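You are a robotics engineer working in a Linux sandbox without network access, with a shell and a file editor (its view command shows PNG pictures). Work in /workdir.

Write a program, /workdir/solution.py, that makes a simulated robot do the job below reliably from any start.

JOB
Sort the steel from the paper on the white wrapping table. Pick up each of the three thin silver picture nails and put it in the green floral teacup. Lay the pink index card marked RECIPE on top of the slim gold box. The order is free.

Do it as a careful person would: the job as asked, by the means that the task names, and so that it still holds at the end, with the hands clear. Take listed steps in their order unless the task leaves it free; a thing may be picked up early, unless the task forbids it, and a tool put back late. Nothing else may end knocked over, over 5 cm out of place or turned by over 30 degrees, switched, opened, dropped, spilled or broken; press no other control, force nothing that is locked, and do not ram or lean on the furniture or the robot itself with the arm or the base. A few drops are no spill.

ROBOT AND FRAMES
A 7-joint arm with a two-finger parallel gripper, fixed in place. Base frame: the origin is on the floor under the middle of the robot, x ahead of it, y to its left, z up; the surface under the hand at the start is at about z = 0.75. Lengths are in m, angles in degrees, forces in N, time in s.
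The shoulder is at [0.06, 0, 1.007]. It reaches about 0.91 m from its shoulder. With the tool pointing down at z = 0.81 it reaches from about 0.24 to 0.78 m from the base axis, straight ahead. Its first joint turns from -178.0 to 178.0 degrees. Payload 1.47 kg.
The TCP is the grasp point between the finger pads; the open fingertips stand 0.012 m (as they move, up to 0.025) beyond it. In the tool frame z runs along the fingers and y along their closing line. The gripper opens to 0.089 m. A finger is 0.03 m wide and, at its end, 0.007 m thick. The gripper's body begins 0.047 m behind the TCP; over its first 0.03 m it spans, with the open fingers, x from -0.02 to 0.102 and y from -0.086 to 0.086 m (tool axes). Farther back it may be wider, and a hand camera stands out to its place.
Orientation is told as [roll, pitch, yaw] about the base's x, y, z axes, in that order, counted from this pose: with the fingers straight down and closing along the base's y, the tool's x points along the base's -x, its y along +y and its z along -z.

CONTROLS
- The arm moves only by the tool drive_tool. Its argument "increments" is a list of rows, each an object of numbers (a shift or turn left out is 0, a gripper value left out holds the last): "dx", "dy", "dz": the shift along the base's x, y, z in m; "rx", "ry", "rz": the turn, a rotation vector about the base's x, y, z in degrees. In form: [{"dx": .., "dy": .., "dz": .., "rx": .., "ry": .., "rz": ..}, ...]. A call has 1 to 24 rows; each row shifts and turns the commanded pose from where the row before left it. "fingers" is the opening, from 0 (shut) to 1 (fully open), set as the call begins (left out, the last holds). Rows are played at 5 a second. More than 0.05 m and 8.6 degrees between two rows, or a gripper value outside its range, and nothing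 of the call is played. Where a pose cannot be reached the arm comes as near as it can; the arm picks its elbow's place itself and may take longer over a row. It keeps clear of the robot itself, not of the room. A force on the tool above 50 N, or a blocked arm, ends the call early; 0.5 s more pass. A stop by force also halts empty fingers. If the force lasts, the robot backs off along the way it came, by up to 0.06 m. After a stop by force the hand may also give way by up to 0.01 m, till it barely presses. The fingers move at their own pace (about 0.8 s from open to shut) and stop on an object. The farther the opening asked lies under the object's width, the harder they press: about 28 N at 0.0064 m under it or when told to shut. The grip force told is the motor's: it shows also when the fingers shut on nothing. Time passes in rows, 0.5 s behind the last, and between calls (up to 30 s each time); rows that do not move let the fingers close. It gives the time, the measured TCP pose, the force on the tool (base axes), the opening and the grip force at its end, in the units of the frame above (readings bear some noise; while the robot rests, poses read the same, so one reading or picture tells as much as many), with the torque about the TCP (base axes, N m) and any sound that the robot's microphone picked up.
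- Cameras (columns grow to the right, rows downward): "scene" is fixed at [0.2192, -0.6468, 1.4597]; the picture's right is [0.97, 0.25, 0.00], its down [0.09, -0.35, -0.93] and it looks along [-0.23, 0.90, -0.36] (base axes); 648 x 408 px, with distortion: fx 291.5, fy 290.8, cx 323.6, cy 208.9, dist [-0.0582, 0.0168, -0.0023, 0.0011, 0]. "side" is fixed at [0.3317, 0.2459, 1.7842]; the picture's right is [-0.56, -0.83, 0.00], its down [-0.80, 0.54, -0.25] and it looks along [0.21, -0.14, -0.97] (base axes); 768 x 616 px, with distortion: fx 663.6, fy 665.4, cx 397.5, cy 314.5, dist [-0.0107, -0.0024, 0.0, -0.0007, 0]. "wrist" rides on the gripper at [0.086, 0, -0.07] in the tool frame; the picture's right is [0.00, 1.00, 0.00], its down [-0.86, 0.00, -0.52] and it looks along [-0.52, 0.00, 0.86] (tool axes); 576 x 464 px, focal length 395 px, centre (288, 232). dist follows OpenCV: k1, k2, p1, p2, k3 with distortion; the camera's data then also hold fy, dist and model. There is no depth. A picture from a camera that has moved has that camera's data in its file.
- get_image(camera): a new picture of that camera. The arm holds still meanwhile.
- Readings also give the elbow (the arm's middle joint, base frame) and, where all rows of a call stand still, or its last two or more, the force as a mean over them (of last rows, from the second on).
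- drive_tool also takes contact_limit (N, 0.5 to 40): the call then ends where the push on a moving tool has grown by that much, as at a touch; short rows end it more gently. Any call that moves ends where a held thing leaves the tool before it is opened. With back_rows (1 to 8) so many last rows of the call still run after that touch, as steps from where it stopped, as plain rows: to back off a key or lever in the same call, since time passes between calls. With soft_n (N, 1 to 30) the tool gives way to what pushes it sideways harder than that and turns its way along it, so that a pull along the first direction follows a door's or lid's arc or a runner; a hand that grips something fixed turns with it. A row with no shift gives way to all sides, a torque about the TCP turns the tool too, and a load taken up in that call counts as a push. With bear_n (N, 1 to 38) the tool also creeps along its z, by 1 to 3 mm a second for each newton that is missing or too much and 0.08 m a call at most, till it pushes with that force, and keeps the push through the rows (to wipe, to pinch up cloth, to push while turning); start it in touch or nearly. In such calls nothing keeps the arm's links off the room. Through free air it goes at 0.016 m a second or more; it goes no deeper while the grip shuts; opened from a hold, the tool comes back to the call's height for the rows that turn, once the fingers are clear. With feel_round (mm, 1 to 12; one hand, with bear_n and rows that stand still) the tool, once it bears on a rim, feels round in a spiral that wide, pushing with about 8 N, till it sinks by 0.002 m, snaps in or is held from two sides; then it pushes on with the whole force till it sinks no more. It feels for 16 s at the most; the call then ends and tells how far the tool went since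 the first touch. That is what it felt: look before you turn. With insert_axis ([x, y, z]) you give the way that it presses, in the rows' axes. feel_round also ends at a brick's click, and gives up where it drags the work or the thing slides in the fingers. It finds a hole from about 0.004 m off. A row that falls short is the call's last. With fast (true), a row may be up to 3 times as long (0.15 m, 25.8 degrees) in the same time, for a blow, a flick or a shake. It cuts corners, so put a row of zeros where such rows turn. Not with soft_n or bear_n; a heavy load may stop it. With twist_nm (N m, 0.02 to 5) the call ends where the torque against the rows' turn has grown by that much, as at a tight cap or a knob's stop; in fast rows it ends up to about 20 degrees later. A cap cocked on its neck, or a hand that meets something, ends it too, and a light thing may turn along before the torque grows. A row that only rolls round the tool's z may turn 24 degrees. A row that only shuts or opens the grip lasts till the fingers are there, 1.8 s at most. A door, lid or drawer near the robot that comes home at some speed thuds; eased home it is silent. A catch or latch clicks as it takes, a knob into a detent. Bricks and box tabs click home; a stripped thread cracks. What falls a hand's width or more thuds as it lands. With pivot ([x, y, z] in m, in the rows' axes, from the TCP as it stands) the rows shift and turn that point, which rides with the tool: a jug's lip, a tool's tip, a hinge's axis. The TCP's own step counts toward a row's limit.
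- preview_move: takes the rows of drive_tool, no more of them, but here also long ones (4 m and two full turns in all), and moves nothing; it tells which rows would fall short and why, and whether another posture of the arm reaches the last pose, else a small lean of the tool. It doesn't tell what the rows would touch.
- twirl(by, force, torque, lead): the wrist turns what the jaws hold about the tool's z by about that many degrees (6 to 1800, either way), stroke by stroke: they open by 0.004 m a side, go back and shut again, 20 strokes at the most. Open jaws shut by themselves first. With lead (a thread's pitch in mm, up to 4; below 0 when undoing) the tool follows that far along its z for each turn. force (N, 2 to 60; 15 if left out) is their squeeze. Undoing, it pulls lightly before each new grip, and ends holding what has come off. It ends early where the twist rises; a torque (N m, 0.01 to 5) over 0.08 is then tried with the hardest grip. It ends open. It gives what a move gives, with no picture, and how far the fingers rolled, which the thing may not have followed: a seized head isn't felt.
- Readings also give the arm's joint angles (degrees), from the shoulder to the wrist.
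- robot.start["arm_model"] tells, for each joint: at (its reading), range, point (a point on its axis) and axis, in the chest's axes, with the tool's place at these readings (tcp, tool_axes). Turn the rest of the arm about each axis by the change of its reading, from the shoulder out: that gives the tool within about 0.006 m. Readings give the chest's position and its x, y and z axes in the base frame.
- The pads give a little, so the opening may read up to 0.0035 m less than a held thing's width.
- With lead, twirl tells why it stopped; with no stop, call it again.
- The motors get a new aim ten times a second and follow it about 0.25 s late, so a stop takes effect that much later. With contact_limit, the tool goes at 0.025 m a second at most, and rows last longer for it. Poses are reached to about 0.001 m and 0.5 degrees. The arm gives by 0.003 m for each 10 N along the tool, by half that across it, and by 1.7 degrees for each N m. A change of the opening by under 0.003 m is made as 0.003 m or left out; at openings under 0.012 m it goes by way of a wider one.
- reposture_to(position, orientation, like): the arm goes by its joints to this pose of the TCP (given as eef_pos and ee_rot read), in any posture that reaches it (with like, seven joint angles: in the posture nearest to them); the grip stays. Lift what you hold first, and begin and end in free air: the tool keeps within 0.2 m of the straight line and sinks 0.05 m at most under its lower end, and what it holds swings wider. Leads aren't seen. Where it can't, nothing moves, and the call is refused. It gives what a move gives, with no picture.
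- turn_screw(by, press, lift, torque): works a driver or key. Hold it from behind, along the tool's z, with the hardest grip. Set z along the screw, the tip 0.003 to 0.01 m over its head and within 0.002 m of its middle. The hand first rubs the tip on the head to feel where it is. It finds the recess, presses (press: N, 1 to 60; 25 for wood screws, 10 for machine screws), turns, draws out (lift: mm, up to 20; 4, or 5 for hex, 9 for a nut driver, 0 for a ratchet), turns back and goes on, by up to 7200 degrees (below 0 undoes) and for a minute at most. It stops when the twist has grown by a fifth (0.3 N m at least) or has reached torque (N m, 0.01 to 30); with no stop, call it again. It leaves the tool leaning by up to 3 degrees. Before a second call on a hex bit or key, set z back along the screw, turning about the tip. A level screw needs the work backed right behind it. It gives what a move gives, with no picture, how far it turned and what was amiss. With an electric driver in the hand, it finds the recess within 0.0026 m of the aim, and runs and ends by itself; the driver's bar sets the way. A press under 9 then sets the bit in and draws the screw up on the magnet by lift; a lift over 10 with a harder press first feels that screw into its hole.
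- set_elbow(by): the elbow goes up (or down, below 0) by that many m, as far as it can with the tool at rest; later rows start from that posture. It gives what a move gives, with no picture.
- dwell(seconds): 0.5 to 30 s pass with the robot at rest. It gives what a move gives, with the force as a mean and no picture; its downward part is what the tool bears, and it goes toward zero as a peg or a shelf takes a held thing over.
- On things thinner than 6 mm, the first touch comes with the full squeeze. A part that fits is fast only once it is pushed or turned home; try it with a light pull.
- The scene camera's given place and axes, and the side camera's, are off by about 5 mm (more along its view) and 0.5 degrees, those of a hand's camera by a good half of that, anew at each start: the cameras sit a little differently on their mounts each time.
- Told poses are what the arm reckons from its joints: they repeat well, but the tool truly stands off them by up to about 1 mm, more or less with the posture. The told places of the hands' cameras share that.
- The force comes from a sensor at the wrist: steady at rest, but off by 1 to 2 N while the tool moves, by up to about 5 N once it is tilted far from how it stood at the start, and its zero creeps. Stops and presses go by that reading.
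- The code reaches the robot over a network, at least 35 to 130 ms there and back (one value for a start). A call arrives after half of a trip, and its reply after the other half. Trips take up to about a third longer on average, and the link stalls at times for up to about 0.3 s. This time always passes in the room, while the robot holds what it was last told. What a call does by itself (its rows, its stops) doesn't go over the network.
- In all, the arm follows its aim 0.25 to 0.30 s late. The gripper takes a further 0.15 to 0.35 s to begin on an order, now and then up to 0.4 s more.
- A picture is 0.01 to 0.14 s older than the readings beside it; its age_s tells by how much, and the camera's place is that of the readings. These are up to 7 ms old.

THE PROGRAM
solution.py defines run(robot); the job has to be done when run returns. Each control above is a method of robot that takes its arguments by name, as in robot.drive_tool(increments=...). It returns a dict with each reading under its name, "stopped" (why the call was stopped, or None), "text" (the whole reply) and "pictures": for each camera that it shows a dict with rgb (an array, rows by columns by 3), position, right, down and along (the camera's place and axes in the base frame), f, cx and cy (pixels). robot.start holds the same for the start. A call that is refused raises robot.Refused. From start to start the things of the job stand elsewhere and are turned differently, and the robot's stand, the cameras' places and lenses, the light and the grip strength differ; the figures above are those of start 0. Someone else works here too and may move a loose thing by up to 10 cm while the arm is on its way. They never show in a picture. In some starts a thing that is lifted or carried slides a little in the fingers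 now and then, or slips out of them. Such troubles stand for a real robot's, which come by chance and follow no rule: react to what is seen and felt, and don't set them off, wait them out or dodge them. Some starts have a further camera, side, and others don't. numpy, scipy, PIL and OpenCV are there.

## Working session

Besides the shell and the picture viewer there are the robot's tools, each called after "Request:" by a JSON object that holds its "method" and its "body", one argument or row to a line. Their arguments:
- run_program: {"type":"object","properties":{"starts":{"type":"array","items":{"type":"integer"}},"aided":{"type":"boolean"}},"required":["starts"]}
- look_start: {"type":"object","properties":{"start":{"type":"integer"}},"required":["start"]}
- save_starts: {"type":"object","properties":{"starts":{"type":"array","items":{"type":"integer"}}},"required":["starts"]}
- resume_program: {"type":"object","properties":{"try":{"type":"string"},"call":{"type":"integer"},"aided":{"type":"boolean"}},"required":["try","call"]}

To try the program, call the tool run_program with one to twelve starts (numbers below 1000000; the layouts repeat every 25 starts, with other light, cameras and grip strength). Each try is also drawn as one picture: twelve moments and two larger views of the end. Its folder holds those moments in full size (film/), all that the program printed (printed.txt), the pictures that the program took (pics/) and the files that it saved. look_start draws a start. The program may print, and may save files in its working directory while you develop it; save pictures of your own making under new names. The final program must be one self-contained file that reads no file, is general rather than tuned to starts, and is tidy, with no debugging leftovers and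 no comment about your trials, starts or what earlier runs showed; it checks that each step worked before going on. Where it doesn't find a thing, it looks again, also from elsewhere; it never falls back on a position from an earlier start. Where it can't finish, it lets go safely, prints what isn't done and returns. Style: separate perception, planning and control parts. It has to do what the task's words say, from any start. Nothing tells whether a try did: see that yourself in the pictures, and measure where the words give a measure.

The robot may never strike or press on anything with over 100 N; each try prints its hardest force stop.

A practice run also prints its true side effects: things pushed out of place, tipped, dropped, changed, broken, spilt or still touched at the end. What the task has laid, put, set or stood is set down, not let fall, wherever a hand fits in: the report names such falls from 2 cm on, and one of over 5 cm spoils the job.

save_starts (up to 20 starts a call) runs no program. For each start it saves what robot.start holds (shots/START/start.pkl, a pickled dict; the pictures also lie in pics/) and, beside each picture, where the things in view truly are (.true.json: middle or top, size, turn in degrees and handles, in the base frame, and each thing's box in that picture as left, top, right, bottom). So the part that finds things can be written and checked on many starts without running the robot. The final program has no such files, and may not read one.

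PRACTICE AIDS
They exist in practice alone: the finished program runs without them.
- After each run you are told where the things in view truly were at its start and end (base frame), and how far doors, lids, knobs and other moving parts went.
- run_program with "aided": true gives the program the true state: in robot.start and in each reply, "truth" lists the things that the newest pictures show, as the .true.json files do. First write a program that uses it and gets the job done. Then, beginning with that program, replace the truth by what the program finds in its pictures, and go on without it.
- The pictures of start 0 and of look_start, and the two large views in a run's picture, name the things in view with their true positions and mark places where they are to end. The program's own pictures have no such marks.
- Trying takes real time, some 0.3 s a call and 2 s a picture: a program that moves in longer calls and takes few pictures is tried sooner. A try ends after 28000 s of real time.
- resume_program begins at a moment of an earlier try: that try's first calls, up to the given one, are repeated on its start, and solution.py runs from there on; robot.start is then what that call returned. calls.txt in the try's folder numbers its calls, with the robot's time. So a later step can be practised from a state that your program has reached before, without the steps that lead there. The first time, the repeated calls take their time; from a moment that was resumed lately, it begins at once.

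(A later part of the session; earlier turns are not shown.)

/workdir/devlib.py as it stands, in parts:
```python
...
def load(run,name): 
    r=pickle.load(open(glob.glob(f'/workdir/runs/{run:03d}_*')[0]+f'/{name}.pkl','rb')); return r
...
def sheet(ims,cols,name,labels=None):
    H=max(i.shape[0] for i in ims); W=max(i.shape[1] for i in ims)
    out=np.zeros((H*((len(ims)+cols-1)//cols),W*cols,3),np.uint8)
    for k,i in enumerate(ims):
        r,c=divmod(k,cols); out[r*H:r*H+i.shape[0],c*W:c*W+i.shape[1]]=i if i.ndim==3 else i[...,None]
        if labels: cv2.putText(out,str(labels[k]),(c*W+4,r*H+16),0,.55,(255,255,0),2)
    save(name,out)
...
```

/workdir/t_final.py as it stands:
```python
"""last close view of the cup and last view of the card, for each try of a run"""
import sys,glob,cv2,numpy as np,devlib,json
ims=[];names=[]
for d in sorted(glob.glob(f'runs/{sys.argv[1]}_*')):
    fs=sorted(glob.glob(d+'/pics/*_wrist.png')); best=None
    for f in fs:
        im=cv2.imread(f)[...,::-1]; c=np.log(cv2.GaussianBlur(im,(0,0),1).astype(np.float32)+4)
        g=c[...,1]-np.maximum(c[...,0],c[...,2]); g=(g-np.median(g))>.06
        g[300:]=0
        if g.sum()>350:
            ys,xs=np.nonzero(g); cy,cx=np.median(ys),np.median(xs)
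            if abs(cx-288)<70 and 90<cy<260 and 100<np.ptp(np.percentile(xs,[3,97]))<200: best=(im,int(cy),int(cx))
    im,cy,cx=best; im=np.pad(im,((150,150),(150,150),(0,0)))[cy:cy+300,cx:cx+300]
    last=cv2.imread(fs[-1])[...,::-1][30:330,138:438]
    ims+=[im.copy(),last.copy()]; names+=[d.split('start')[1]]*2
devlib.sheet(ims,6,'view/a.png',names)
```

View /workdir/view/a.png

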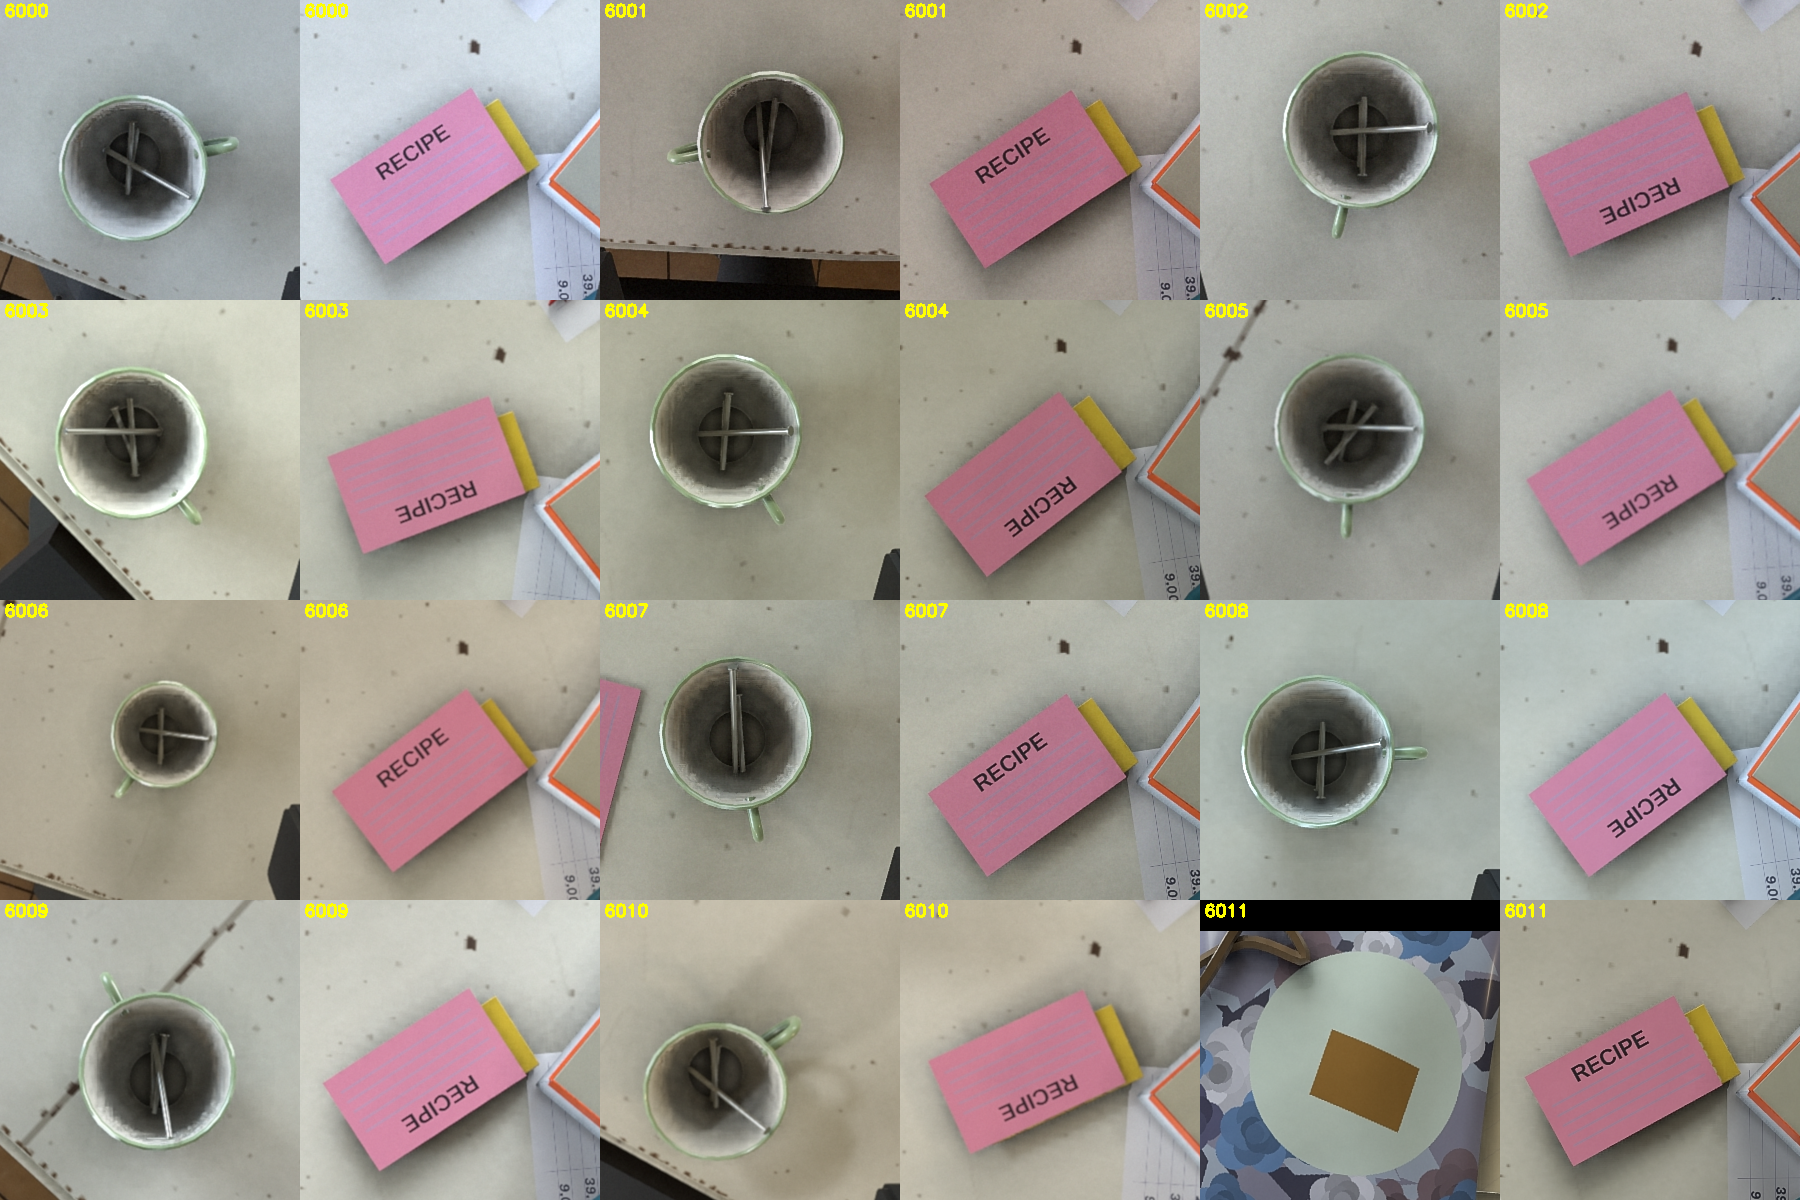

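Request:
{"method": "run_program", "body": {
  "starts": [6012,6013,6014,6015,6016,6017,6018,6019,6020,6021,6022,6023]
}}

```text
start 6012: the program ran to its end; ended at 209 s after 130 calls; force stops 0; side effects: none; picture: runs/039_start6012/film.png
truly, at the start (base frame, m): picture nail middle [0.716, 0.097, 0.752], turned 112.0 degrees; floral teacup middle [0.325, 0.014, 0.778], turned -117.0 degrees; picture nail middle [0.642, 0.272, 0.752], turned -62.0 degrees; picture nail middle [0.614, 0.099, 0.752], turned 124.0 degrees; index card middle [0.371, 0.31, 0.751], turned 48.0 degrees; slim gold box middle [0.745, -0.007, 0.758], turned -54.0 degrees; ballpoint pen middle [0.7, -0.134, 0.833], turned -52.0 degrees; wooden gift tag middle [0.55, 0.3, 0.752], turned -90.0 degrees; invoice middle [0.71, -0.175, 0.75], its own corners [[0.765, -0.067, 0.75], [0.627, -0.086, 0.75], [0.655, -0.284, 0.75], [0.793, -0.265, 0.75]], 100% lying open; sleeve of brass eyelets middle [0.74, 0.245, 0.756], turned 180.0 degrees; pack of paper napkins middle [0.712, -0.301, 0.889], turned -115.0 degrees; sleeve of brass eyelets middle [0.74, 0.275, 0.756], turned 180.0 degrees; wooden gift tag middle [0.66, 0.33, 0.752], turned -78.0 degrees; wooden gift tag middle [0.55, 0.36, 0.752], turned -84.0 degrees
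truly, at the end (base frame, m): picture nail middle [0.329, 0.024, 0.766], turned -177.0 degrees; floral teacup middle [0.325, 0.014, 0.778], turned -117.0 degrees; picture nail middle [0.329, 0.025, 0.76], turned -2.0 degrees; picture nail middle [0.326, 0.017, 0.781], turned -116.0 degrees; index card middle [0.742, 0.009, 0.767], turned -55.0 degrees; slim gold box middle [0.745, -0.007, 0.758], turned -54.0 degrees; ballpoint pen middle [0.7, -0.134, 0.833], turned -52.0 degrees; invoice middle [0.71, -0.175, 0.75], its own corners [[0.765, -0.067, 0.75], [0.627, -0.086, 0.75], [0.655, -0.284, 0.75], [0.793, -0.265, 0.75]], 100% lying open; pack of paper napkins middle [0.712, -0.301, 0.889], turned -115.0 degrees; sleeve of brass eyelets middle [0.74, 0.245, 0.756], turned 180.0 degrees; ballpoint pen middle [0.96, -0.07, 0.756], turned -20.0 degrees; sleeve of brass eyelets middle [0.74, 0.275, 0.756], turned 180.0 degrees; large gift box lid middle [0.745, -0.365, 0.812], turned -126.0 degrees; small gift box lid middle [0.72, -0.388, 0.872], turned -112.0 degrees; medium gift box lid middle [0.712, -0.385, 0.849], turned -114.0 degrees; small gift box middle [0.72, -0.388, 0.866], turned -112.0 degrees
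truly, parts that move: eyelet press ram slides from 0 (shut) to 42 (open) mm: -0 at the start, -0 to -0 on the way, -0 at the end; eyelet press lever turns from 0 (shut) to 62 (open) degrees: -0 at the start, -0 to -0 on the way, -0 at the end
Done: the nails are in the cup and the card lies on the gold box.

start 6013: the program ran to its end; ended at 251 s after 153 calls; force stops 0; side effects: none; picture: runs/039_start6013/film.png
truly, at the start (base frame, m): picture nail middle [0.479, 0.166, 0.752], turned 148.0 degrees; floral teacup middle [0.357, 0.092, 0.778], turned 45.0 degrees; picture nail middle [0.72, 0.274, 0.752], turned 78.0 degrees; picture nail middle [0.614, 0.195, 0.752], turned -133.0 degrees; index card middle [0.296, 0.335, 0.751], turned -99.0 degrees; slim gold box middle [0.795, 0.043, 0.758], turned -54.0 degrees; ballpoint pen middle [0.75, -0.085, 0.833], turned -52.0 degrees; pack of paper napkins middle [0.762, -0.251, 0.889], turned -115.0 degrees; invoice middle [0.76, -0.125, 0.75], its own corners [[0.815, -0.017, 0.75], [0.677, -0.036, 0.75], [0.705, -0.234, 0.75], [0.843, -0.215, 0.75]], 100% lying open; glue blister card middle [0.695, -0.402, 0.886], turned -116.0 degrees; small gift box lid middle [0.77, -0.338, 0.872], turned -112.0 degrees; medium gift box lid middle [0.762, -0.335, 0.849], turned -114.0 degrees; small gift box middle [0.77, -0.338, 0.866], turned -112.0 degrees
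truly, at the end (base frame, m): picture nail middle [0.347, 0.086, 0.765], turned -173.0 degrees; floral teacup middle [0.357, 0.092, 0.778], turned 45.0 degrees; picture nail middle [0.349, 0.082, 0.759], turned -90.0 degrees; picture nail middle [0.348, 0.076, 0.782], turned 76.0 degrees; index card middle [0.794, 0.058, 0.767], turned -53.0 degrees; slim gold box middle [0.795, 0.043, 0.758], turned -54.0 degrees; ballpoint pen middle [0.75, -0.085, 0.833], turned -52.0 degrees; invoice middle [0.76, -0.125, 0.75], its own corners [[0.815, -0.017, 0.75], [0.677, -0.036, 0.75], [0.705, -0.234, 0.75], [0.843, -0.215, 0.75]], 100% lying open; pack of paper napkins middle [0.762, -0.251, 0.889], turned -115.0 degrees; sleeve of brass eyelets middle [0.79, 0.295, 0.756], turned 180.0 degrees; ballpoint pen middle [1.01, -0.02, 0.756], turned -20.0 degrees; sleeve of brass eyelets middle [0.79, 0.325, 0.756], turned 180.0 degrees; large gift box lid middle [0.795, -0.315, 0.812], turned -126.0 degrees; small gift box lid middle [0.77, -0.338, 0.872], turned -112.0 degrees; medium gift box lid middle [0.762, -0.335, 0.849], turned -114.0 degrees; small gift box middle [0.77, -0.338, 0.866], turned -112.0 degrees
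truly, parts that move: eyelet press ram slides from 0 (shut) to 42 (open) mm: -0 at the start, -0 to -0 on the way, -0 at the end; eyelet press lever turns from 0 (shut) to 62 (open) degrees: -0 at the start, -0 to -0 on the way, -0 at the end
Done: the nails are in the cup and the card lies on the gold box.

start 6014: the program ran to its end; ended at 215 s after 138 calls; force stops 0; side effects: none; picture: runs/039_start6014/film.png
truly, at the start (base frame, m): picture nail middle [0.402, 0.272, 0.752], turned 127.0 degrees; floral teacup middle [0.281, 0.055, 0.778], turned -142.0 degrees; picture nail middle [0.676, 0.189, 0.752], turned -13.0 degrees; picture nail middle [0.744, 0.139, 0.752], turned -166.0 degrees; index card middle [0.316, 0.38, 0.751], turned -173.0 degrees; slim gold box middle [0.745, -0.007, 0.758], turned -54.0 degrees; wooden gift tag middle [0.55, 0.3, 0.752], turned -90.0 degrees; wooden gift tag middle [0.55, 0.36, 0.752], turned -84.0 degrees; ballpoint pen middle [0.7, -0.134, 0.833], turned -52.0 degrees; wooden gift tag middle [0.66, 0.33, 0.752], turned -78.0 degrees; sleeve of brass eyelets middle [0.74, 0.245, 0.756], turned 180.0 degrees; sleeve of brass eyelets middle [0.74, 0.275, 0.756], turned 180.0 degrees; leather key fob middle [0.54, 0.43, 0.752], turned -95.0 degrees
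truly, at the end (base frame, m): picture nail middle [0.29, 0.059, 0.766], turned 13.0 degrees; floral teacup middle [0.281, 0.055, 0.778], turned -142.0 degrees; picture nail middle [0.29, 0.062, 0.761], turned 13.0 degrees; picture nail middle [0.286, 0.061, 0.787], turned -163.0 degrees; index card middle [0.742, 0.007, 0.767], turned 125.0 degrees; slim gold box middle [0.745, -0.007, 0.758], turned -54.0 degrees; ballpoint pen middle [0.7, -0.134, 0.833], turned -52.0 degrees; invoice middle [0.71, -0.175, 0.75], its own corners [[0.765, -0.067, 0.75], [0.627, -0.086, 0.75], [0.655, -0.284, 0.75], [0.793, -0.265, 0.75]], 100% lying open; pack of paper napkins middle [0.712, -0.301, 0.889], turned -115.0 degrees; sleeve of brass eyelets middle [0.74, 0.245, 0.756], turned 180.0 degrees; ballpoint pen middle [0.96, -0.07, 0.756], turned -20.0 degrees; sleeve of brass eyelets middle [0.74, 0.275, 0.756], turned 180.0 degrees; large gift box lid middle [0.745, -0.365, 0.812], turned -126.0 degrees; small gift box lid middle [0.72, -0.388, 0.872], turned -112.0 degrees; medium gift box lid middle [0.712, -0.385, 0.849], turned -114.0 degrees; small gift box middle [0.72, -0.388, 0.866], turned -112.0 degrees
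truly, parts that move: eyelet press ram slides from 0 (shut) to 42 (open) mm: -0 at the start, -0 to -0 on the way, -0 at the end; eyelet press lever turns from 0 (shut) to 62 (open) degrees: -0 at the start, -0 to -0 on the way, -0 at the end
Done: the nails are in the cup and the card lies on the gold box.

start 6015: the program ran to its end; ended at 236 s after 151 calls; force stops 0; side effects: none; picture: runs/039_start6015/film.png
truly, at the start (base frame, m): picture nail middle [0.483, 0.376, 0.752], turned 48.0 degrees; floral teacup middle [0.525, 0.259, 0.778], turned -119.0 degrees; picture nail middle [0.29, 0.407, 0.752], turned 12.0 degrees; picture nail middle [0.63, 0.131, 0.752], turned -45.0 degrees; index card middle [0.361, 0.269, 0.751], turned -68.0 degrees; slim gold box middle [0.795, 0.143, 0.758], turned -54.0 degrees
truly, at the end (base frame, m): picture nail middle [0.534, 0.271, 0.764], turned 25.0 degrees; floral teacup middle [0.525, 0.259, 0.778], turned -119.0 degrees; picture nail middle [0.532, 0.27, 0.759], turned 23.0 degrees; picture nail middle [0.537, 0.271, 0.785], turned -153.0 degrees; index card middle [0.795, 0.16, 0.767], turned 127.0 degrees; slim gold box middle [0.795, 0.143, 0.758], turned -54.0 degrees; ballpoint pen middle [0.751, 0.015, 0.833], turned -52.0 degrees; invoice middle [0.76, -0.025, 0.75], its own corners [[0.815, 0.083, 0.75], [0.677, 0.064, 0.75], [0.705, -0.134, 0.75], [0.843, -0.115, 0.75]], 100% lying open; pack of paper napkins middle [0.762, -0.151, 0.889], turned -115.0 degrees; sleeve of brass eyelets middle [0.79, 0.395, 0.756], turned 180.0 degrees; ballpoint pen middle [1.01, 0.08, 0.756], turned -20.0 degrees; sleeve of brass eyelets middle [0.79, 0.425, 0.756], turned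 180.0 degrees; large gift box lid middle [0.795, -0.215, 0.812], turned -126.0 degrees; small gift box lid middle [0.77, -0.238, 0.872], turned -112.0 degrees; medium gift box lid middle [0.762, -0.235, 0.849], turned -114.0 degrees; small gift box middle [0.77, -0.238, 0.866], turned -112.0 degrees
truly, parts that move: eyelet press ram slides from 0 (shut) to 42 (open) mm: -0 at the start, -0 to -0 on the way, -0 at the end; eyelet press lever turns from 0 (shut) to 62 (open) degrees: -0 at the start, -0 to -0 on the way, -0 at the end
Setback: a nail is not to be found again
Setback: a nail is not to be found again
Done: the nails are in the cup and the card lies on the gold box.

start 6016: the program ran to its end; ended at 232 s after 137 calls; force stops 0; side effects: none; picture: runs/039_start6016/film.png
truly, at the start (base frame, m): picture nail middle [0.471, 0.224, 0.752], turned 117.0 degrees; floral teacup middle [0.361, 0.271, 0.778], turned 45.0 degrees; picture nail middle [0.744, 0.231, 0.752], turned -13.0 degrees; picture nail middle [0.628, 0.229, 0.752], turned -132.0 degrees; index card middle [0.342, 0.387, 0.751], turned -169.0 degrees; slim gold box middle [0.795, 0.093, 0.758], turned -54.0 degrees
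truly, at the end (base frame, m): picture nail middle [0.354, 0.262, 0.765], turned 51.0 degrees; floral teacup middle [0.361, 0.271, 0.778], turned 45.0 degrees; picture nail middle [0.354, 0.262, 0.759], turned -28.0 degrees; picture nail middle [0.357, 0.255, 0.781], turned 121.0 degrees; index card middle [0.793, 0.111, 0.767], turned 125.0 degrees; slim gold box middle [0.795, 0.093, 0.758], turned -54.0 degrees; ballpoint pen middle [0.751, -0.035, 0.833], turned -52.0 degrees; invoice middle [0.76, -0.075, 0.75], its own corners [[0.815, 0.033, 0.75], [0.677, 0.014, 0.75], [0.705, -0.184, 0.75], [0.843, -0.165, 0.75]], 100% lying open; pack of paper napkins middle [0.762, -0.201, 0.889], turned -115.0 degrees; sleeve of brass eyelets middle [0.79, 0.345, 0.756], turned 180.0 degrees; ballpoint pen middle [1.01, 0.03, 0.756], turned -20.0 degrees; sleeve of brass eyelets middle [0.79, 0.375, 0.756], turned 180.0 degrees; large gift box lid middle [0.795, -0.265, 0.812], turned -126.0 degrees; small gift box lid middle [0.77, -0.288, 0.872], turned -112.0 degrees; medium gift box lid middle [0.762, -0.285, 0.849], turned -114.0 degrees; small gift box middle [0.77, -0.288, 0.866], turned -112.0 degrees
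truly, parts that move: eyelet press ram slides from 0 (shut) to 42 (open) mm: -0 at the start, -0 to -0 on the way, -0 at the end
Done: the nails are in the cup and the card lies on the gold box.

start 6017: the program ran to its end; ended at 226 s after 138 calls; force stops 0; side effects: none; picture: runs/039_start6017/film.png
truly, at the start (base frame, m): picture nail middle [0.689, 0.294, 0.752], turned -47.0 degrees; floral teacup middle [0.454, 0.131, 0.778], turned -125.0 degrees; picture nail middle [0.282, 0.185, 0.752], turned -27.0 degrees; picture nail middle [0.528, 0.289, 0.752], turned -76.0 degrees; index card middle [0.429, 0.38, 0.751], turned -18.0 degrees; slim gold box middle [0.795, 0.043, 0.758], turned -54.0 degrees; wooden gift tag middle [0.6, 0.35, 0.752], turned -90.0 degrees; ballpoint pen middle [0.75, -0.085, 0.833], turned -52.0 degrees
truly, at the end (base frame, m): picture nail middle [0.461, 0.141, 0.765], turned 20.0 degrees; floral teacup middle [0.454, 0.131, 0.778], turned -125.0 degrees; picture nail middle [0.46, 0.142, 0.759], turned 17.0 degrees; picture nail middle [0.466, 0.134, 0.781], turned 128.0 degrees; index card middle [0.789, 0.062, 0.767], turned -53.0 degrees; slim gold box middle [0.795, 0.043, 0.758], turned -54.0 degrees; ballpoint pen middle [0.75, -0.085, 0.833], turned -52.0 degrees; invoice middle [0.76, -0.125, 0.75], its own corners [[0.815, -0.017, 0.75], [0.677, -0.036, 0.75], [0.705, -0.234, 0.75], [0.843, -0.215, 0.75]], 100% lying open; pack of paper napkins middle [0.762, -0.251, 0.889], turned -115.0 degrees; sleeve of brass eyelets middle [0.79, 0.295, 0.756], turned 180.0 degrees; ballpoint pen middle [1.01, -0.02, 0.756], turned -20.0 degrees; sleeve of brass eyelets middle [0.79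, 0.325, 0.756], turned 180.0 degrees; large gift box lid middle [0.795, -0.315, 0.812], turned -126.0 degrees; small gift box lid middle [0.77, -0.338, 0.872], turned -112.0 degrees; medium gift box lid middle [0.762, -0.335, 0.849], turned -114.0 degrees; small gift box middle [0.77, -0.338, 0.866], turned -112.0 degrees
truly, parts that move: eyelet press ram slides from 0 (shut) to 42 (open) mm: -0 at the start, -0 to -0 on the way, -0 at the end
Done: the nails are in the cup and the card lies on the gold box.

start 6018: the program ran to its end; ended at 313 s after 174 calls; force stops 0; side effects: none; picture: runs/039_start6018/film.png
truly, at the start (base frame, m): picture nail middle [0.764, -0.115, 0.752], turned -110.0 degrees; floral teacup middle [0.505, -0.281, 0.778], turned 18.0 degrees; picture nail middle [0.637, -0.202, 0.752], turned 92.0 degrees; picture nail middle [0.661, -0.056, 0.752], turned 113.0 degrees; index card middle [0.288, -0.23, 0.751], turned -72.0 degrees; slim gold box middle [0.745, -0.307, 0.758], turned -54.0 degrees; badge blank middle [0.5, 0.22, 0.753], turned 180.0 degrees; leather key fob middle [0.54, 0.13, 0.752], turned -95.0 degrees; wooden gift tag middle [0.55, 0.06, 0.752], turned -84.0 degrees; wooden gift tag middle [0.55, 0.0, 0.752], turned -90.0 degrees; badge blank middle [0.575, 0.21, 0.753], turned -150.0 degrees; leather key fob middle [0.65, 0.13, 0.752], turned -95.0 degrees
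truly, at the end (base frame, m): picture nail middle [0.493, -0.284, 0.765], turned 147.0 degrees; floral teacup middle [0.506, -0.28, 0.778], turned 18.0 degrees; picture nail middle [0.494, -0.284, 0.759], turned 150.0 degrees; picture nail middle [0.5, -0.282, 0.788], turned 152.0 degrees; index card middle [0.743, -0.291, 0.767], turned -55.0 degrees; slim gold box middle [0.745, -0.307, 0.758], turned -54.0 degrees; ballpoint pen middle [0.7, -0.434, 0.833], turned -52.0 degrees; invoice middle [0.71, -0.475, 0.75], its own corners [[0.765, -0.367, 0.75], [0.627, -0.386, 0.75], [0.654, -0.584, 0.75], [0.793, -0.565, 0.75]], 100% lying open; sleeve of brass eyelets middle [0.74, -0.055, 0.756], turned 180.0 degrees; pack of paper napkins middle [0.712, -0.601, 0.889], turned -115.0 degrees; sleeve of brass eyelets middle [0.74, -0.025, 0.756], turned 180.0 degrees; ballpoint pen middle [0.96, -0.37, 0.756], turned -20.0 degrees; wooden gift tag middle [0.66, 0.03, 0.752], turned -78.0 degrees; wooden gift tag middle [0.55, 0.0, 0.752], turned -90.0 degrees; eyelet press ram middle [0.83, 0.07, 0.922], slid to -0.0 (shut 0.0, open 0.042); large gift box lid middle [0.745, -0.665, 0.812], turned -126.0 degrees
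truly, parts that move: eyelet press ram slides from 0 (shut) to 42 (open) mm: -0 at the start, -0 to -0 on the way, -0 at the end; eyelet press lever turns from 0 (shut) to 62 (open) degrees: -0 at the start, -0 to -0 on the way, -0 at the end; badge press lever turns from 0 (shut) to 62 (open) degrees: -0 at the start, -0 to -0 on the way, -0 at the end; badge press ram slides from 0 (shut) to 42 (open) mm: -0 at the start, -0 to -0 on the way, -0 at the end; seal embosser ram slides from 0 (shut) to 32 (open) mm: -0 at the start, -0 to -0 on the way, -0 at the end; seal embosser lever turns from 0 (shut) to 62 (open) degrees: -0 at the start, -0 to -0 on the way, -0 at the end
Done: the nails are in the cup and the card lies on the gold box.

start 6019: the program ran to its end; ended at 219 s after 136 calls; force stops 0; side effects: none; picture: runs/039_start6019/film.png
truly, at the start (base frame, m): picture nail middle [0.545, 0.356, 0.752], turned -69.0 degrees; floral teacup middle [0.393, 0.151, 0.778], turned 154.0 degrees; picture nail middle [0.69, 0.222, 0.752], turned -43.0 degrees; picture nail middle [0.663, 0.31, 0.752], turned -23.0 degrees; index card middle [0.361, 0.264, 0.751], turned -2.0 degrees; slim gold box middle [0.795, 0.093, 0.758], turned -54.0 degrees; wooden gift tag middle [0.6, 0.4, 0.752], turned -90.0 degrees; wooden gift tag middle [0.6, 0.46, 0.752], turned -84.0 degrees; leather key fob middle [0.59, 0.53, 0.752], turned -95.0 degrees; badge blank middle [0.55, 0.62, 0.753], turned -180.0 degrees
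truly, at the end (base frame, m): picture nail middle [0.406, 0.146, 0.765], turned -158.0 degrees; floral teacup middle [0.393, 0.151, 0.778], turned 154.0 degrees; picture nail middle [0.405, 0.146, 0.759], turned 13.0 degrees; picture nail middle [0.41, 0.139, 0.781], turned -63.0 degrees; index card middle [0.795, 0.111, 0.767], turned -54.0 degrees; slim gold box middle [0.795, 0.093, 0.758], turned -54.0 degrees; ballpoint pen middle [0.751, -0.034, 0.833], turned -52.0 degrees; invoice middle [0.76, -0.075, 0.75], its own corners [[0.815, 0.034, 0.75], [0.677, 0.014, 0.75], [0.705, -0.184, 0.75], [0.843, -0.164, 0.75]], 100% lying open; pack of paper napkins middle [0.762, -0.201, 0.889], turned -115.0 degrees; sleeve of brass eyelets middle [0.79, 0.345, 0.756], turned 180.0 degrees; ballpoint pen middle [1.01, 0.03, 0.756], turned -20.0 degrees; sleeve of brass eyelets middle [0.79, 0.375, 0.756], turned 180.0 degrees; large gift box lid middle [0.795, -0.265, 0.812], turned -126.0 degrees; small gift box lid middle [0.77, -0.288, 0.872], turned -112.0 degrees; medium gift box lid middle [0.762, -0.285, 0.849], turned -114.0 degrees; small gift box middle [0.77, -0.288, 0.866], turned -112.0 degrees
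truly, parts that move: eyelet press ram slides from 0 (shut) to 42 (open) mm: -0 at the start, -0 to -0 on the way, -0 at the end
Done: the nails are in the cup and the card lies on the gold box.

start 6020: the program ran to its end; ended at 193 s after 130 calls; force stops 0; side effects: none; picture: runs/039_start6020/film.png
truly, at the start (base frame, m): picture nail middle [0.465, 0.454, 0.752], turned -157.0 degrees; floral teacup middle [0.489, 0.357, 0.778], turned -162.0 degrees; picture nail middle [0.382, 0.566, 0.752], turned 78.0 degrees; picture nail middle [0.377, 0.294, 0.752], turned -161.0 degrees; index card middle [0.24, 0.452, 0.751], turned 117.0 degrees; slim gold box middle [0.745, 0.193, 0.758], turned -54.0 degrees
truly, at the end (base frame, m): picture nail middle [0.503, 0.362, 0.765], turned -135.0 degrees; floral teacup middle [0.489, 0.357, 0.778], turned -162.0 degrees; picture nail middle [0.503, 0.36, 0.76], turned 44.0 degrees; picture nail middle [0.504, 0.372, 0.782], turned -143.0 degrees; index card middle [0.743, 0.209, 0.767], turned 126.0 degrees; slim gold box middle [0.745, 0.193, 0.758], turned -54.0 degrees; ballpoint pen middle [0.701, 0.066, 0.833], turned -52.0 degrees; invoice middle [0.71, 0.025, 0.75], its own corners [[0.765, 0.133, 0.75], [0.627, 0.114, 0.75], [0.655, -0.084, 0.75], [0.793, -0.065, 0.75]], 100% lying open; pack of paper napkins middle [0.712, -0.101, 0.889], turned -115.0 degrees; ballpoint pen middle [0.96, 0.13, 0.756], turned -20.0 degrees; sleeve of brass eyelets middle [0.74, 0.445, 0.756], turned 180.0 degrees; sleeve of brass eyelets middle [0.74, 0.475, 0.756], turned 180.0 degrees; large gift box lid middle [0.745, -0.165, 0.812], turned -126.0 degrees; small gift box lid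 middle [0.72, -0.188, 0.872], turned -112.0 degrees; medium gift box lid middle [0.712, -0.185, 0.849], turned -114.0 degrees; small gift box middle [0.72, -0.188, 0.866], turned -112.0 degrees
truly, parts that move: eyelet press ram slides from 0 (shut) to 42 (open) mm: -0 at the start, -0 to -0 on the way, -0 at the end; eyelet press lever turns from 0 (shut) to 62 (open) degrees: -0 at the start, -0 to -0 on the way, -0 at the end
Done: the nails are in the cup and the card lies on the gold box.

start 6021: the program ran to its end; ended at 173 s after 120 calls; force stops 0; side effects: none; picture: runs/039_start6021/film.png
truly, at the start (base frame, m): picture nail middle [0.471, 0.289, 0.752], turned 36.0 degrees; floral teacup middle [0.329, 0.134, 0.778], turned -56.0 degrees; picture nail middle [0.215, 0.26, 0.752], turned 92.0 degrees; picture nail middle [0.465, 0.158, 0.752], turned 55.0 degrees; index card middle [0.261, 0.463, 0.751], turned 18.0 degrees; slim gold box middle [0.745, 0.093, 0.758], turned -54.0 degrees
truly, at the end (base frame, m): picture nail middle [0.324, 0.145, 0.765], turned 27.0 degrees; floral teacup middle [0.329, 0.134, 0.778], turned -56.0 degrees; picture nail middle [0.324, 0.143, 0.759], turned 21.0 degrees; picture nail middle [0.318, 0.134, 0.782], turned -83.0 degrees; index card middle [0.74, 0.111, 0.767], turned -55.0 degrees; slim gold box middle [0.745, 0.093, 0.758], turned -54.0 degrees; ballpoint pen middle [0.701, -0.034, 0.833], turned -52.0 degrees; invoice middle [0.71, -0.075, 0.75], its own corners [[0.765, 0.033, 0.75], [0.627, 0.014, 0.75], [0.655, -0.184, 0.75], [0.793, -0.165, 0.75]], 100% lying open; pack of paper napkins middle [0.712, -0.201, 0.889], turned -115.0 degrees; sleeve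 of brass eyelets middle [0.74, 0.345, 0.756], turned 180.0 degrees; ballpoint pen middle [0.96, 0.03, 0.756], turned -20.0 degrees; sleeve of brass eyelets middle [0.74, 0.375, 0.756], turned 180.0 degrees; large gift box lid middle [0.745, -0.265, 0.812], turned -126.0 degrees; small gift box lid middle [0.72, -0.288, 0.872], turned -112.0 degrees; medium gift box lid middle [0.712, -0.285, 0.849], turned -114.0 degrees; medium gift box middle [0.712, -0.285, 0.841], turned -114.0 degrees
truly, parts that move: eyelet press ram slides from 0 (shut) to 42 (open) mm: -0 at the start, -0 to -0 on the way, -0 at the end; eyelet press lever turns from 0 (shut) to 62 (open) degrees: -0 at the start, -0 to -0 on the way, -0 at the end
Done: the nails are in the cup and the card lies on the gold box.

start 6022: the program ran to its end; ended at 220 s after 138 calls; force stops 0; side effects: none; picture: runs/039_start6022/film.png
truly, at the start (base frame, m): picture nail middle [0.688, 0.172, 0.752], turned 118.0 degrees; floral teacup middle [0.37, 0.096, 0.778], turned -109.0 degrees; picture nail middle [0.686, 0.258, 0.752], turned 157.0 degrees; picture nail middle [0.529, 0.167, 0.752], turned -179.0 degrees; index card middle [0.409, 0.242, 0.751], turned 33.0 degrees; slim gold box middle [0.745, 0.043, 0.758], turned -54.0 degrees; pack of paper napkins middle [0.712, -0.251, 0.889], turned -115.0 degrees; glue blister card middle [0.645, -0.402, 0.886], turned -116.0 degrees; small gift box lid middle [0.72, -0.338, 0.872], turned -112.0 degrees; ballpoint pen middle [0.701, -0.084, 0.833], turned -52.0 degrees; medium gift box lid middle [0.712, -0.335, 0.849], turned -114.0 degrees; small gift box middle [0.72, -0.338, 0.866], turned -112.0 degrees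; medium gift box middle [0.712, -0.335, 0.841], turned -114.0 degrees; large gift box lid middle [0.745, -0.315, 0.812], turned -126.0 degrees; invoice middle [0.71, -0.125, 0.75], its own corners [[0.765, -0.016, 0.75], [0.627, -0.036, 0.75], [0.655, -0.234, 0.75], [0.793, -0.214, 0.75]], 100% lying open; large gift box middle [0.745, -0.315, 0.789], turned -126.0 degrees
truly, at the end (base frame, m): picture nail middle [0.372, 0.105, 0.765], turned -158.0 degrees; floral teacup middle [0.37, 0.096, 0.778], turned -109.0 degrees; picture nail middle [0.373, 0.106, 0.759], turned -162.0 degrees; picture nail middle [0.377, 0.099, 0.781], turned 105.0 degrees; index card middle [0.739, 0.059, 0.767], turned -54.0 degrees; slim gold box middle [0.745, 0.043, 0.758], turned -54.0 degrees; ballpoint pen middle [0.701, -0.084, 0.833], turned -52.0 degrees; invoice middle [0.71, -0.125, 0.75], its own corners [[0.765, -0.016, 0.75], [0.627, -0.036, 0.75], [0.655, -0.234, 0.75], [0.793, -0.214, 0.75]], 100% lying open; pack of paper napkins middle [0.712, -0.251, 0.889], turned -115.0 degrees; sleeve of brass eyelets middle [0.74, 0.295, 0.756], turned 180.0 degrees; ballpoint pen middle [0.96, -0.02, 0.756], turned -20.0 degrees; sleeve of brass eyelets middle [0.74, 0.325, 0.756], turned 180.0 degrees; large gift box lid middle [0.745, -0.315, 0.812], turned -126.0 degrees; small gift box lid middle [0.72, -0.338, 0.872], turned -112.0 degrees; medium gift box lid middle [0.712, -0.335, 0.849], turned -114.0 degrees; small gift box middle [0.72, -0.338, 0.866], turned -112.0 degrees
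truly, parts that move: eyelet press ram slides from 0 (shut) to 42 (open) mm: -0 at the start, -0 to -0 on the way, -0 at the end; eyelet press lever turns from 0 (shut) to 62 (open) degrees: -0 at the start, -0 to -0 on the way, -0 at the end
Done: the nails are in the cup and the card lies on the gold box.

start 6023: the program ran to its end; ended at 198 s after 128 calls; force stops 0; side effects: none; picture: runs/039_start6023/film.png
truly, at the start (base frame, m): picture nail middle [0.606, 0.096, 0.752], turned -35.0 degrees; floral teacup middle [0.46, 0.201, 0.778], turned -105.0 degrees; picture nail middle [0.523, 0.3, 0.752], turned -108.0 degrees; picture nail middle [0.578, 0.185, 0.752], turned -65.0 degrees; index card middle [0.391, 0.428, 0.751], turned 11.0 degrees; slim gold box middle [0.745, 0.043, 0.758], turned -54.0 degrees; wooden gift tag middle [0.55, 0.35, 0.752], turned -90.0 degrees; wooden gift tag middle [0.55, 0.41, 0.752], turned -84.0 degrees; leather key fob middle [0.54, 0.48, 0.752], turned -95.0 degrees; badge blank middle [0.5, 0.57, 0.753], turned 180.0 degrees
truly, at the end (base frame, m): picture nail middle [0.462, 0.213, 0.765], turned 35.0 degrees; floral teacup middle [0.46, 0.201, 0.778], turned -105.0 degrees; picture nail middle [0.463, 0.212, 0.761], turned -151.0 degrees; picture nail middle [0.47, 0.208, 0.782], turned -38.0 degrees; index card middle [0.744, 0.056, 0.767], turned -54.0 degrees; slim gold box middle [0.745, 0.043, 0.758], turned -54.0 degrees; ballpoint pen middle [0.7, -0.084, 0.833], turned -52.0 degrees; invoice middle [0.71, -0.125, 0.75], its own corners [[0.765, -0.017, 0.75], [0.627, -0.036, 0.75], [0.655, -0.234, 0.75], [0.793, -0.215, 0.75]], 100% lying open; pack of paper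 napkins middle [0.712, -0.251, 0.889], turned -115.0 degrees; sleeve of brass eyelets middle [0.74, 0.295, 0.756], turned 180.0 degrees; ballpoint pen middle [0.96, -0.02, 0.756], turned -20.0 degrees; sleeve of brass eyelets middle [0.74, 0.325, 0.756], turned 180.0 degrees; large gift box lid middle [0.745, -0.315, 0.812], turned -126.0 degrees; small gift box lid middle [0.72, -0.338, 0.872], turned -112.0 degrees; medium gift box lid middle [0.712, -0.335, 0.849], turned -114.0 degrees; small gift box middle [0.72, -0.338, 0.866], turned -112.0 degrees
truly, parts that move: eyelet press ram slides from 0 (shut) to 42 (open) mm: -0 at the start, -0 to -0 on the way, -0 at the end
Done: the nails are in the cup and the card lies on the gold box.
```

```bash
cd /workdir && python3 t_final.py 039 && python3 - <<'P'
import glob,json,cv2,numpy as np,devlib
out=[];names=[]
for f in sorted(glob.glob('runs/038_start6011/pics/*_wrist.json')):
    c=json.load(open(f)); p=np.array(c['position']); a=np.array(c['along']); hit=p+a*(0.78-p[2])/a[2]
    if np.hypot(hit[0]-.291,hit[1]-.111)<0.05 and p[2]>0.97: out.append(cv2.imread(f[:-4]+'png')[...,::-1].copy()); names.append('6011 '+f[-14:-11])
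devlib.sheet(out[-2:],2,'view/b.png',names[-2:])
for f in sorted(glob.glob('runs/039_start6015/pics/*_wrist.json')):
    c=json.load(open(f)); p=np.array(c['position']); a=np.array(c['along']); hit=p+a*(0.75-p[2])/a[2]; print(f[-14:-11],hit[:2].round(2),round(p[2],2),end=' | ')
P
```

```text
000 [0.43 0.33] 1.15 | 003 [0.21 0.31] 1.13 | 006 [0.37 0.16] 1.13 | 008 [ 0.4  -0.05] 1.13 | 011 [ 0.31 -0.25] 1.13 | 015 [ 0.61 -0.28] 1.13 | 017 [ 0.68 -0.  ] 1.13 | 019 [0.61 0.28] 1.13 | 022 [0.42 0.5 ] 1.13 | 025 [0.28 0.38] 1.02 | 027 [0.22 0.38] 1.02 | 029 [0.31 0.34] 1.02 | 031 [0.25 0.34] 1.02 | 034 [0.28 0.38] 1.02 | 036 [0.22 0.38] 1.02 | 038 [0.31 0.34] 1.02 | 040 [0.25 0.34] 1.02 | 043 [0.28 0.39] 1.02 | 052 [0.52 0.26] 1.02 | 055 [0.52 0.26] 0.92 | 058 [0.55 0.28] 0.86 | 063 [0.52 0.26] 1.02 | 065 [0.47 0.36] 1.02 | 074 [0.51 0.26] 1.02 | 077 [0.52 0.26] 0.92 | 080 [0.55 0.28] 0.86 | 085 [0.52 0.26] 1.02 | 087 [0.61 0.12] 1.02 | 096 [0.52 0.26] 1.02 | 100 [0.6 0.3] 0.99 | 102 [0.58 0.3 ] 0.93 | 107 [0.52 0.26] 1.02 | 109 [0.26 0.28] 1.11 | 112 [0.39 0.11] 1.11 | 114 [ 0.39 -0.11] 1.11 | 117 [ 0.26 -0.29] 1.11 | 121 [ 0.55 -0.38] 1.11 | 123 [ 0.67 -0.11] 1.11 | 126 [0.65 0.18] 1.11 | 129 [0.51 0.43] 1.11 | 132 [0.35 0.25] 1.02 | 141 [0.38 0.47] 1.02 | 151 [0.32 0.52] 1.02 | 160 [0.26 0.5 ] 1.02 | 162 [0.31 0.45] 0.9 | 173 [ 0.82 -0.05] 0.9 | 181 [0.78 0.14] 1.06 | 
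```

View /workdir/view/a.png

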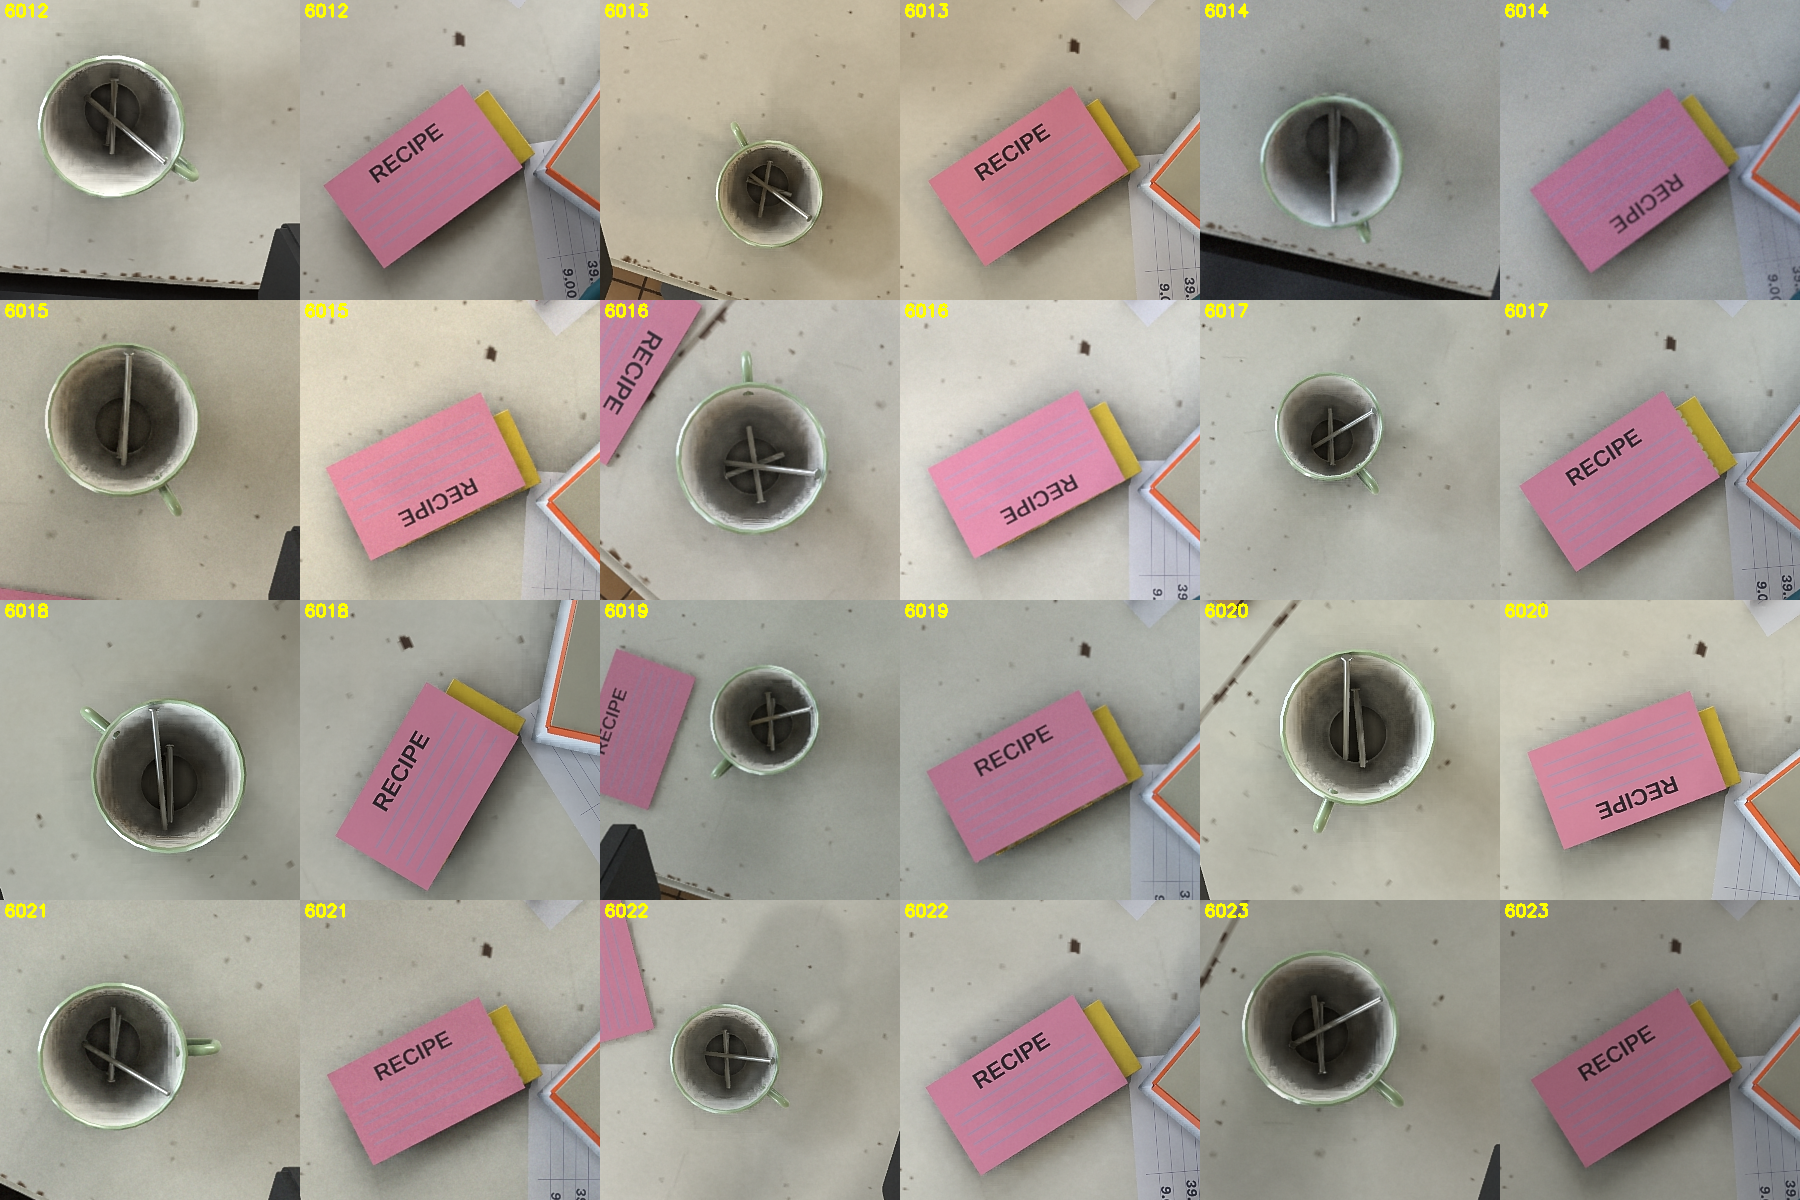

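View /workdir/view/b.png

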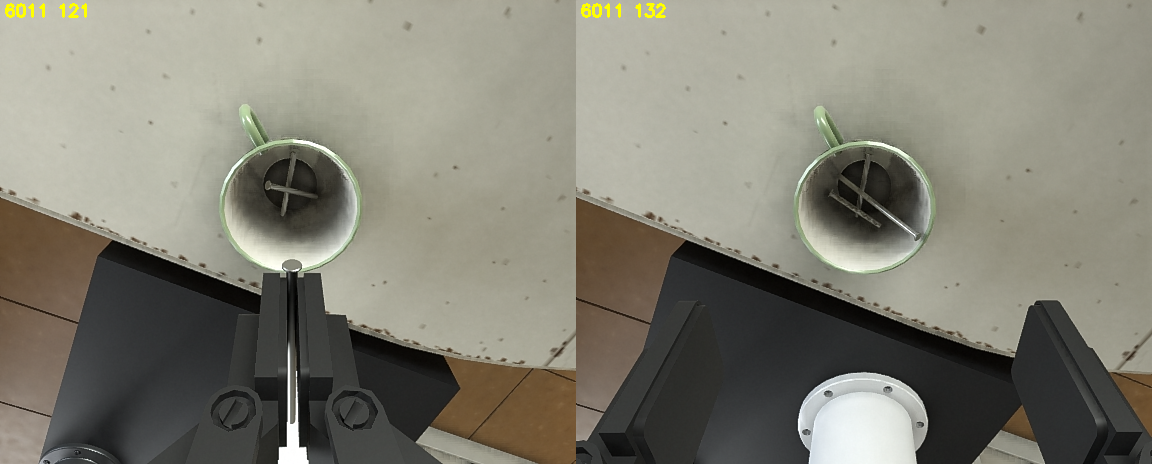

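Request:
{"method": "run_program", "body": {
  "starts": [6024]
}}

```text
start 6024: the program ran to its end; ended at 185 s after 127 calls; force stops 0; side effects: none; picture: runs/040_start6024/film.png
truly, at the start (base frame, m): picture nail middle [0.445, 0.36, 0.752], turned -168.0 degrees; floral teacup middle [0.403, 0.216, 0.778], turned -79.0 degrees; picture nail middle [0.346, 0.354, 0.752], turned -170.0 degrees; picture nail middle [0.511, 0.257, 0.752], turned 123.0 degrees; index card middle [0.251, 0.328, 0.751], turned -168.0 degrees; slim gold box middle [0.745, 0.043, 0.758], turned -54.0 degrees
truly, at the end (base frame, m): picture nail middle [0.404, 0.229, 0.764], turned -151.0 degrees; floral teacup middle [0.403, 0.216, 0.778], turned -79.0 degrees; picture nail middle [0.402, 0.231, 0.759], turned -155.0 degrees; picture nail middle [0.406, 0.221, 0.782], turned 127.0 degrees; index card middle [0.739, 0.062, 0.767], turned 125.0 degrees; slim gold box middle [0.745, 0.043, 0.758], turned -54.0 degrees; ballpoint pen middle [0.7, -0.084, 0.833], turned -52.0 degrees; invoice middle [0.71, -0.125, 0.75], its own corners [[0.765, -0.017, 0.75], [0.627, -0.036, 0.75], [0.655, -0.234, 0.75], [0.793, -0.215, 0.75]], 100% lying open; pack of paper napkins middle [0.712, -0.251, 0.889], turned -115.0 degrees; sleeve of brass eyelets middle [0.74, 0.295, 0.756], turned 180.0 degrees; ballpoint pen middle [0.96, -0.02, 0.756], turned -20.0 degrees; sleeve of brass eyelets middle [0.74, 0.325, 0.756], turned 180.0 degrees; large gift box lid middle [0.745, -0.315, 0.812], turned -126.0 degrees; small gift box lid middle [0.72, -0.338, 0.872], turned -112.0 degrees; medium gift box lid middle [0.712, -0.335, 0.849], turned -114.0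 degrees; small gift box middle [0.72, -0.338, 0.866], turned -112.0 degrees
truly, parts that move: eyelet press ram slides from 0 (shut) to 42 (open) mm: -0 at the start, -0 to -0 on the way, -0 at the end; eyelet press lever turns from 0 (shut) to 62 (open) degrees: -0 at the start, -0 to -0 on the way, -0 at the end
Done: the nails are in the cup and the card lies on the gold box.
```

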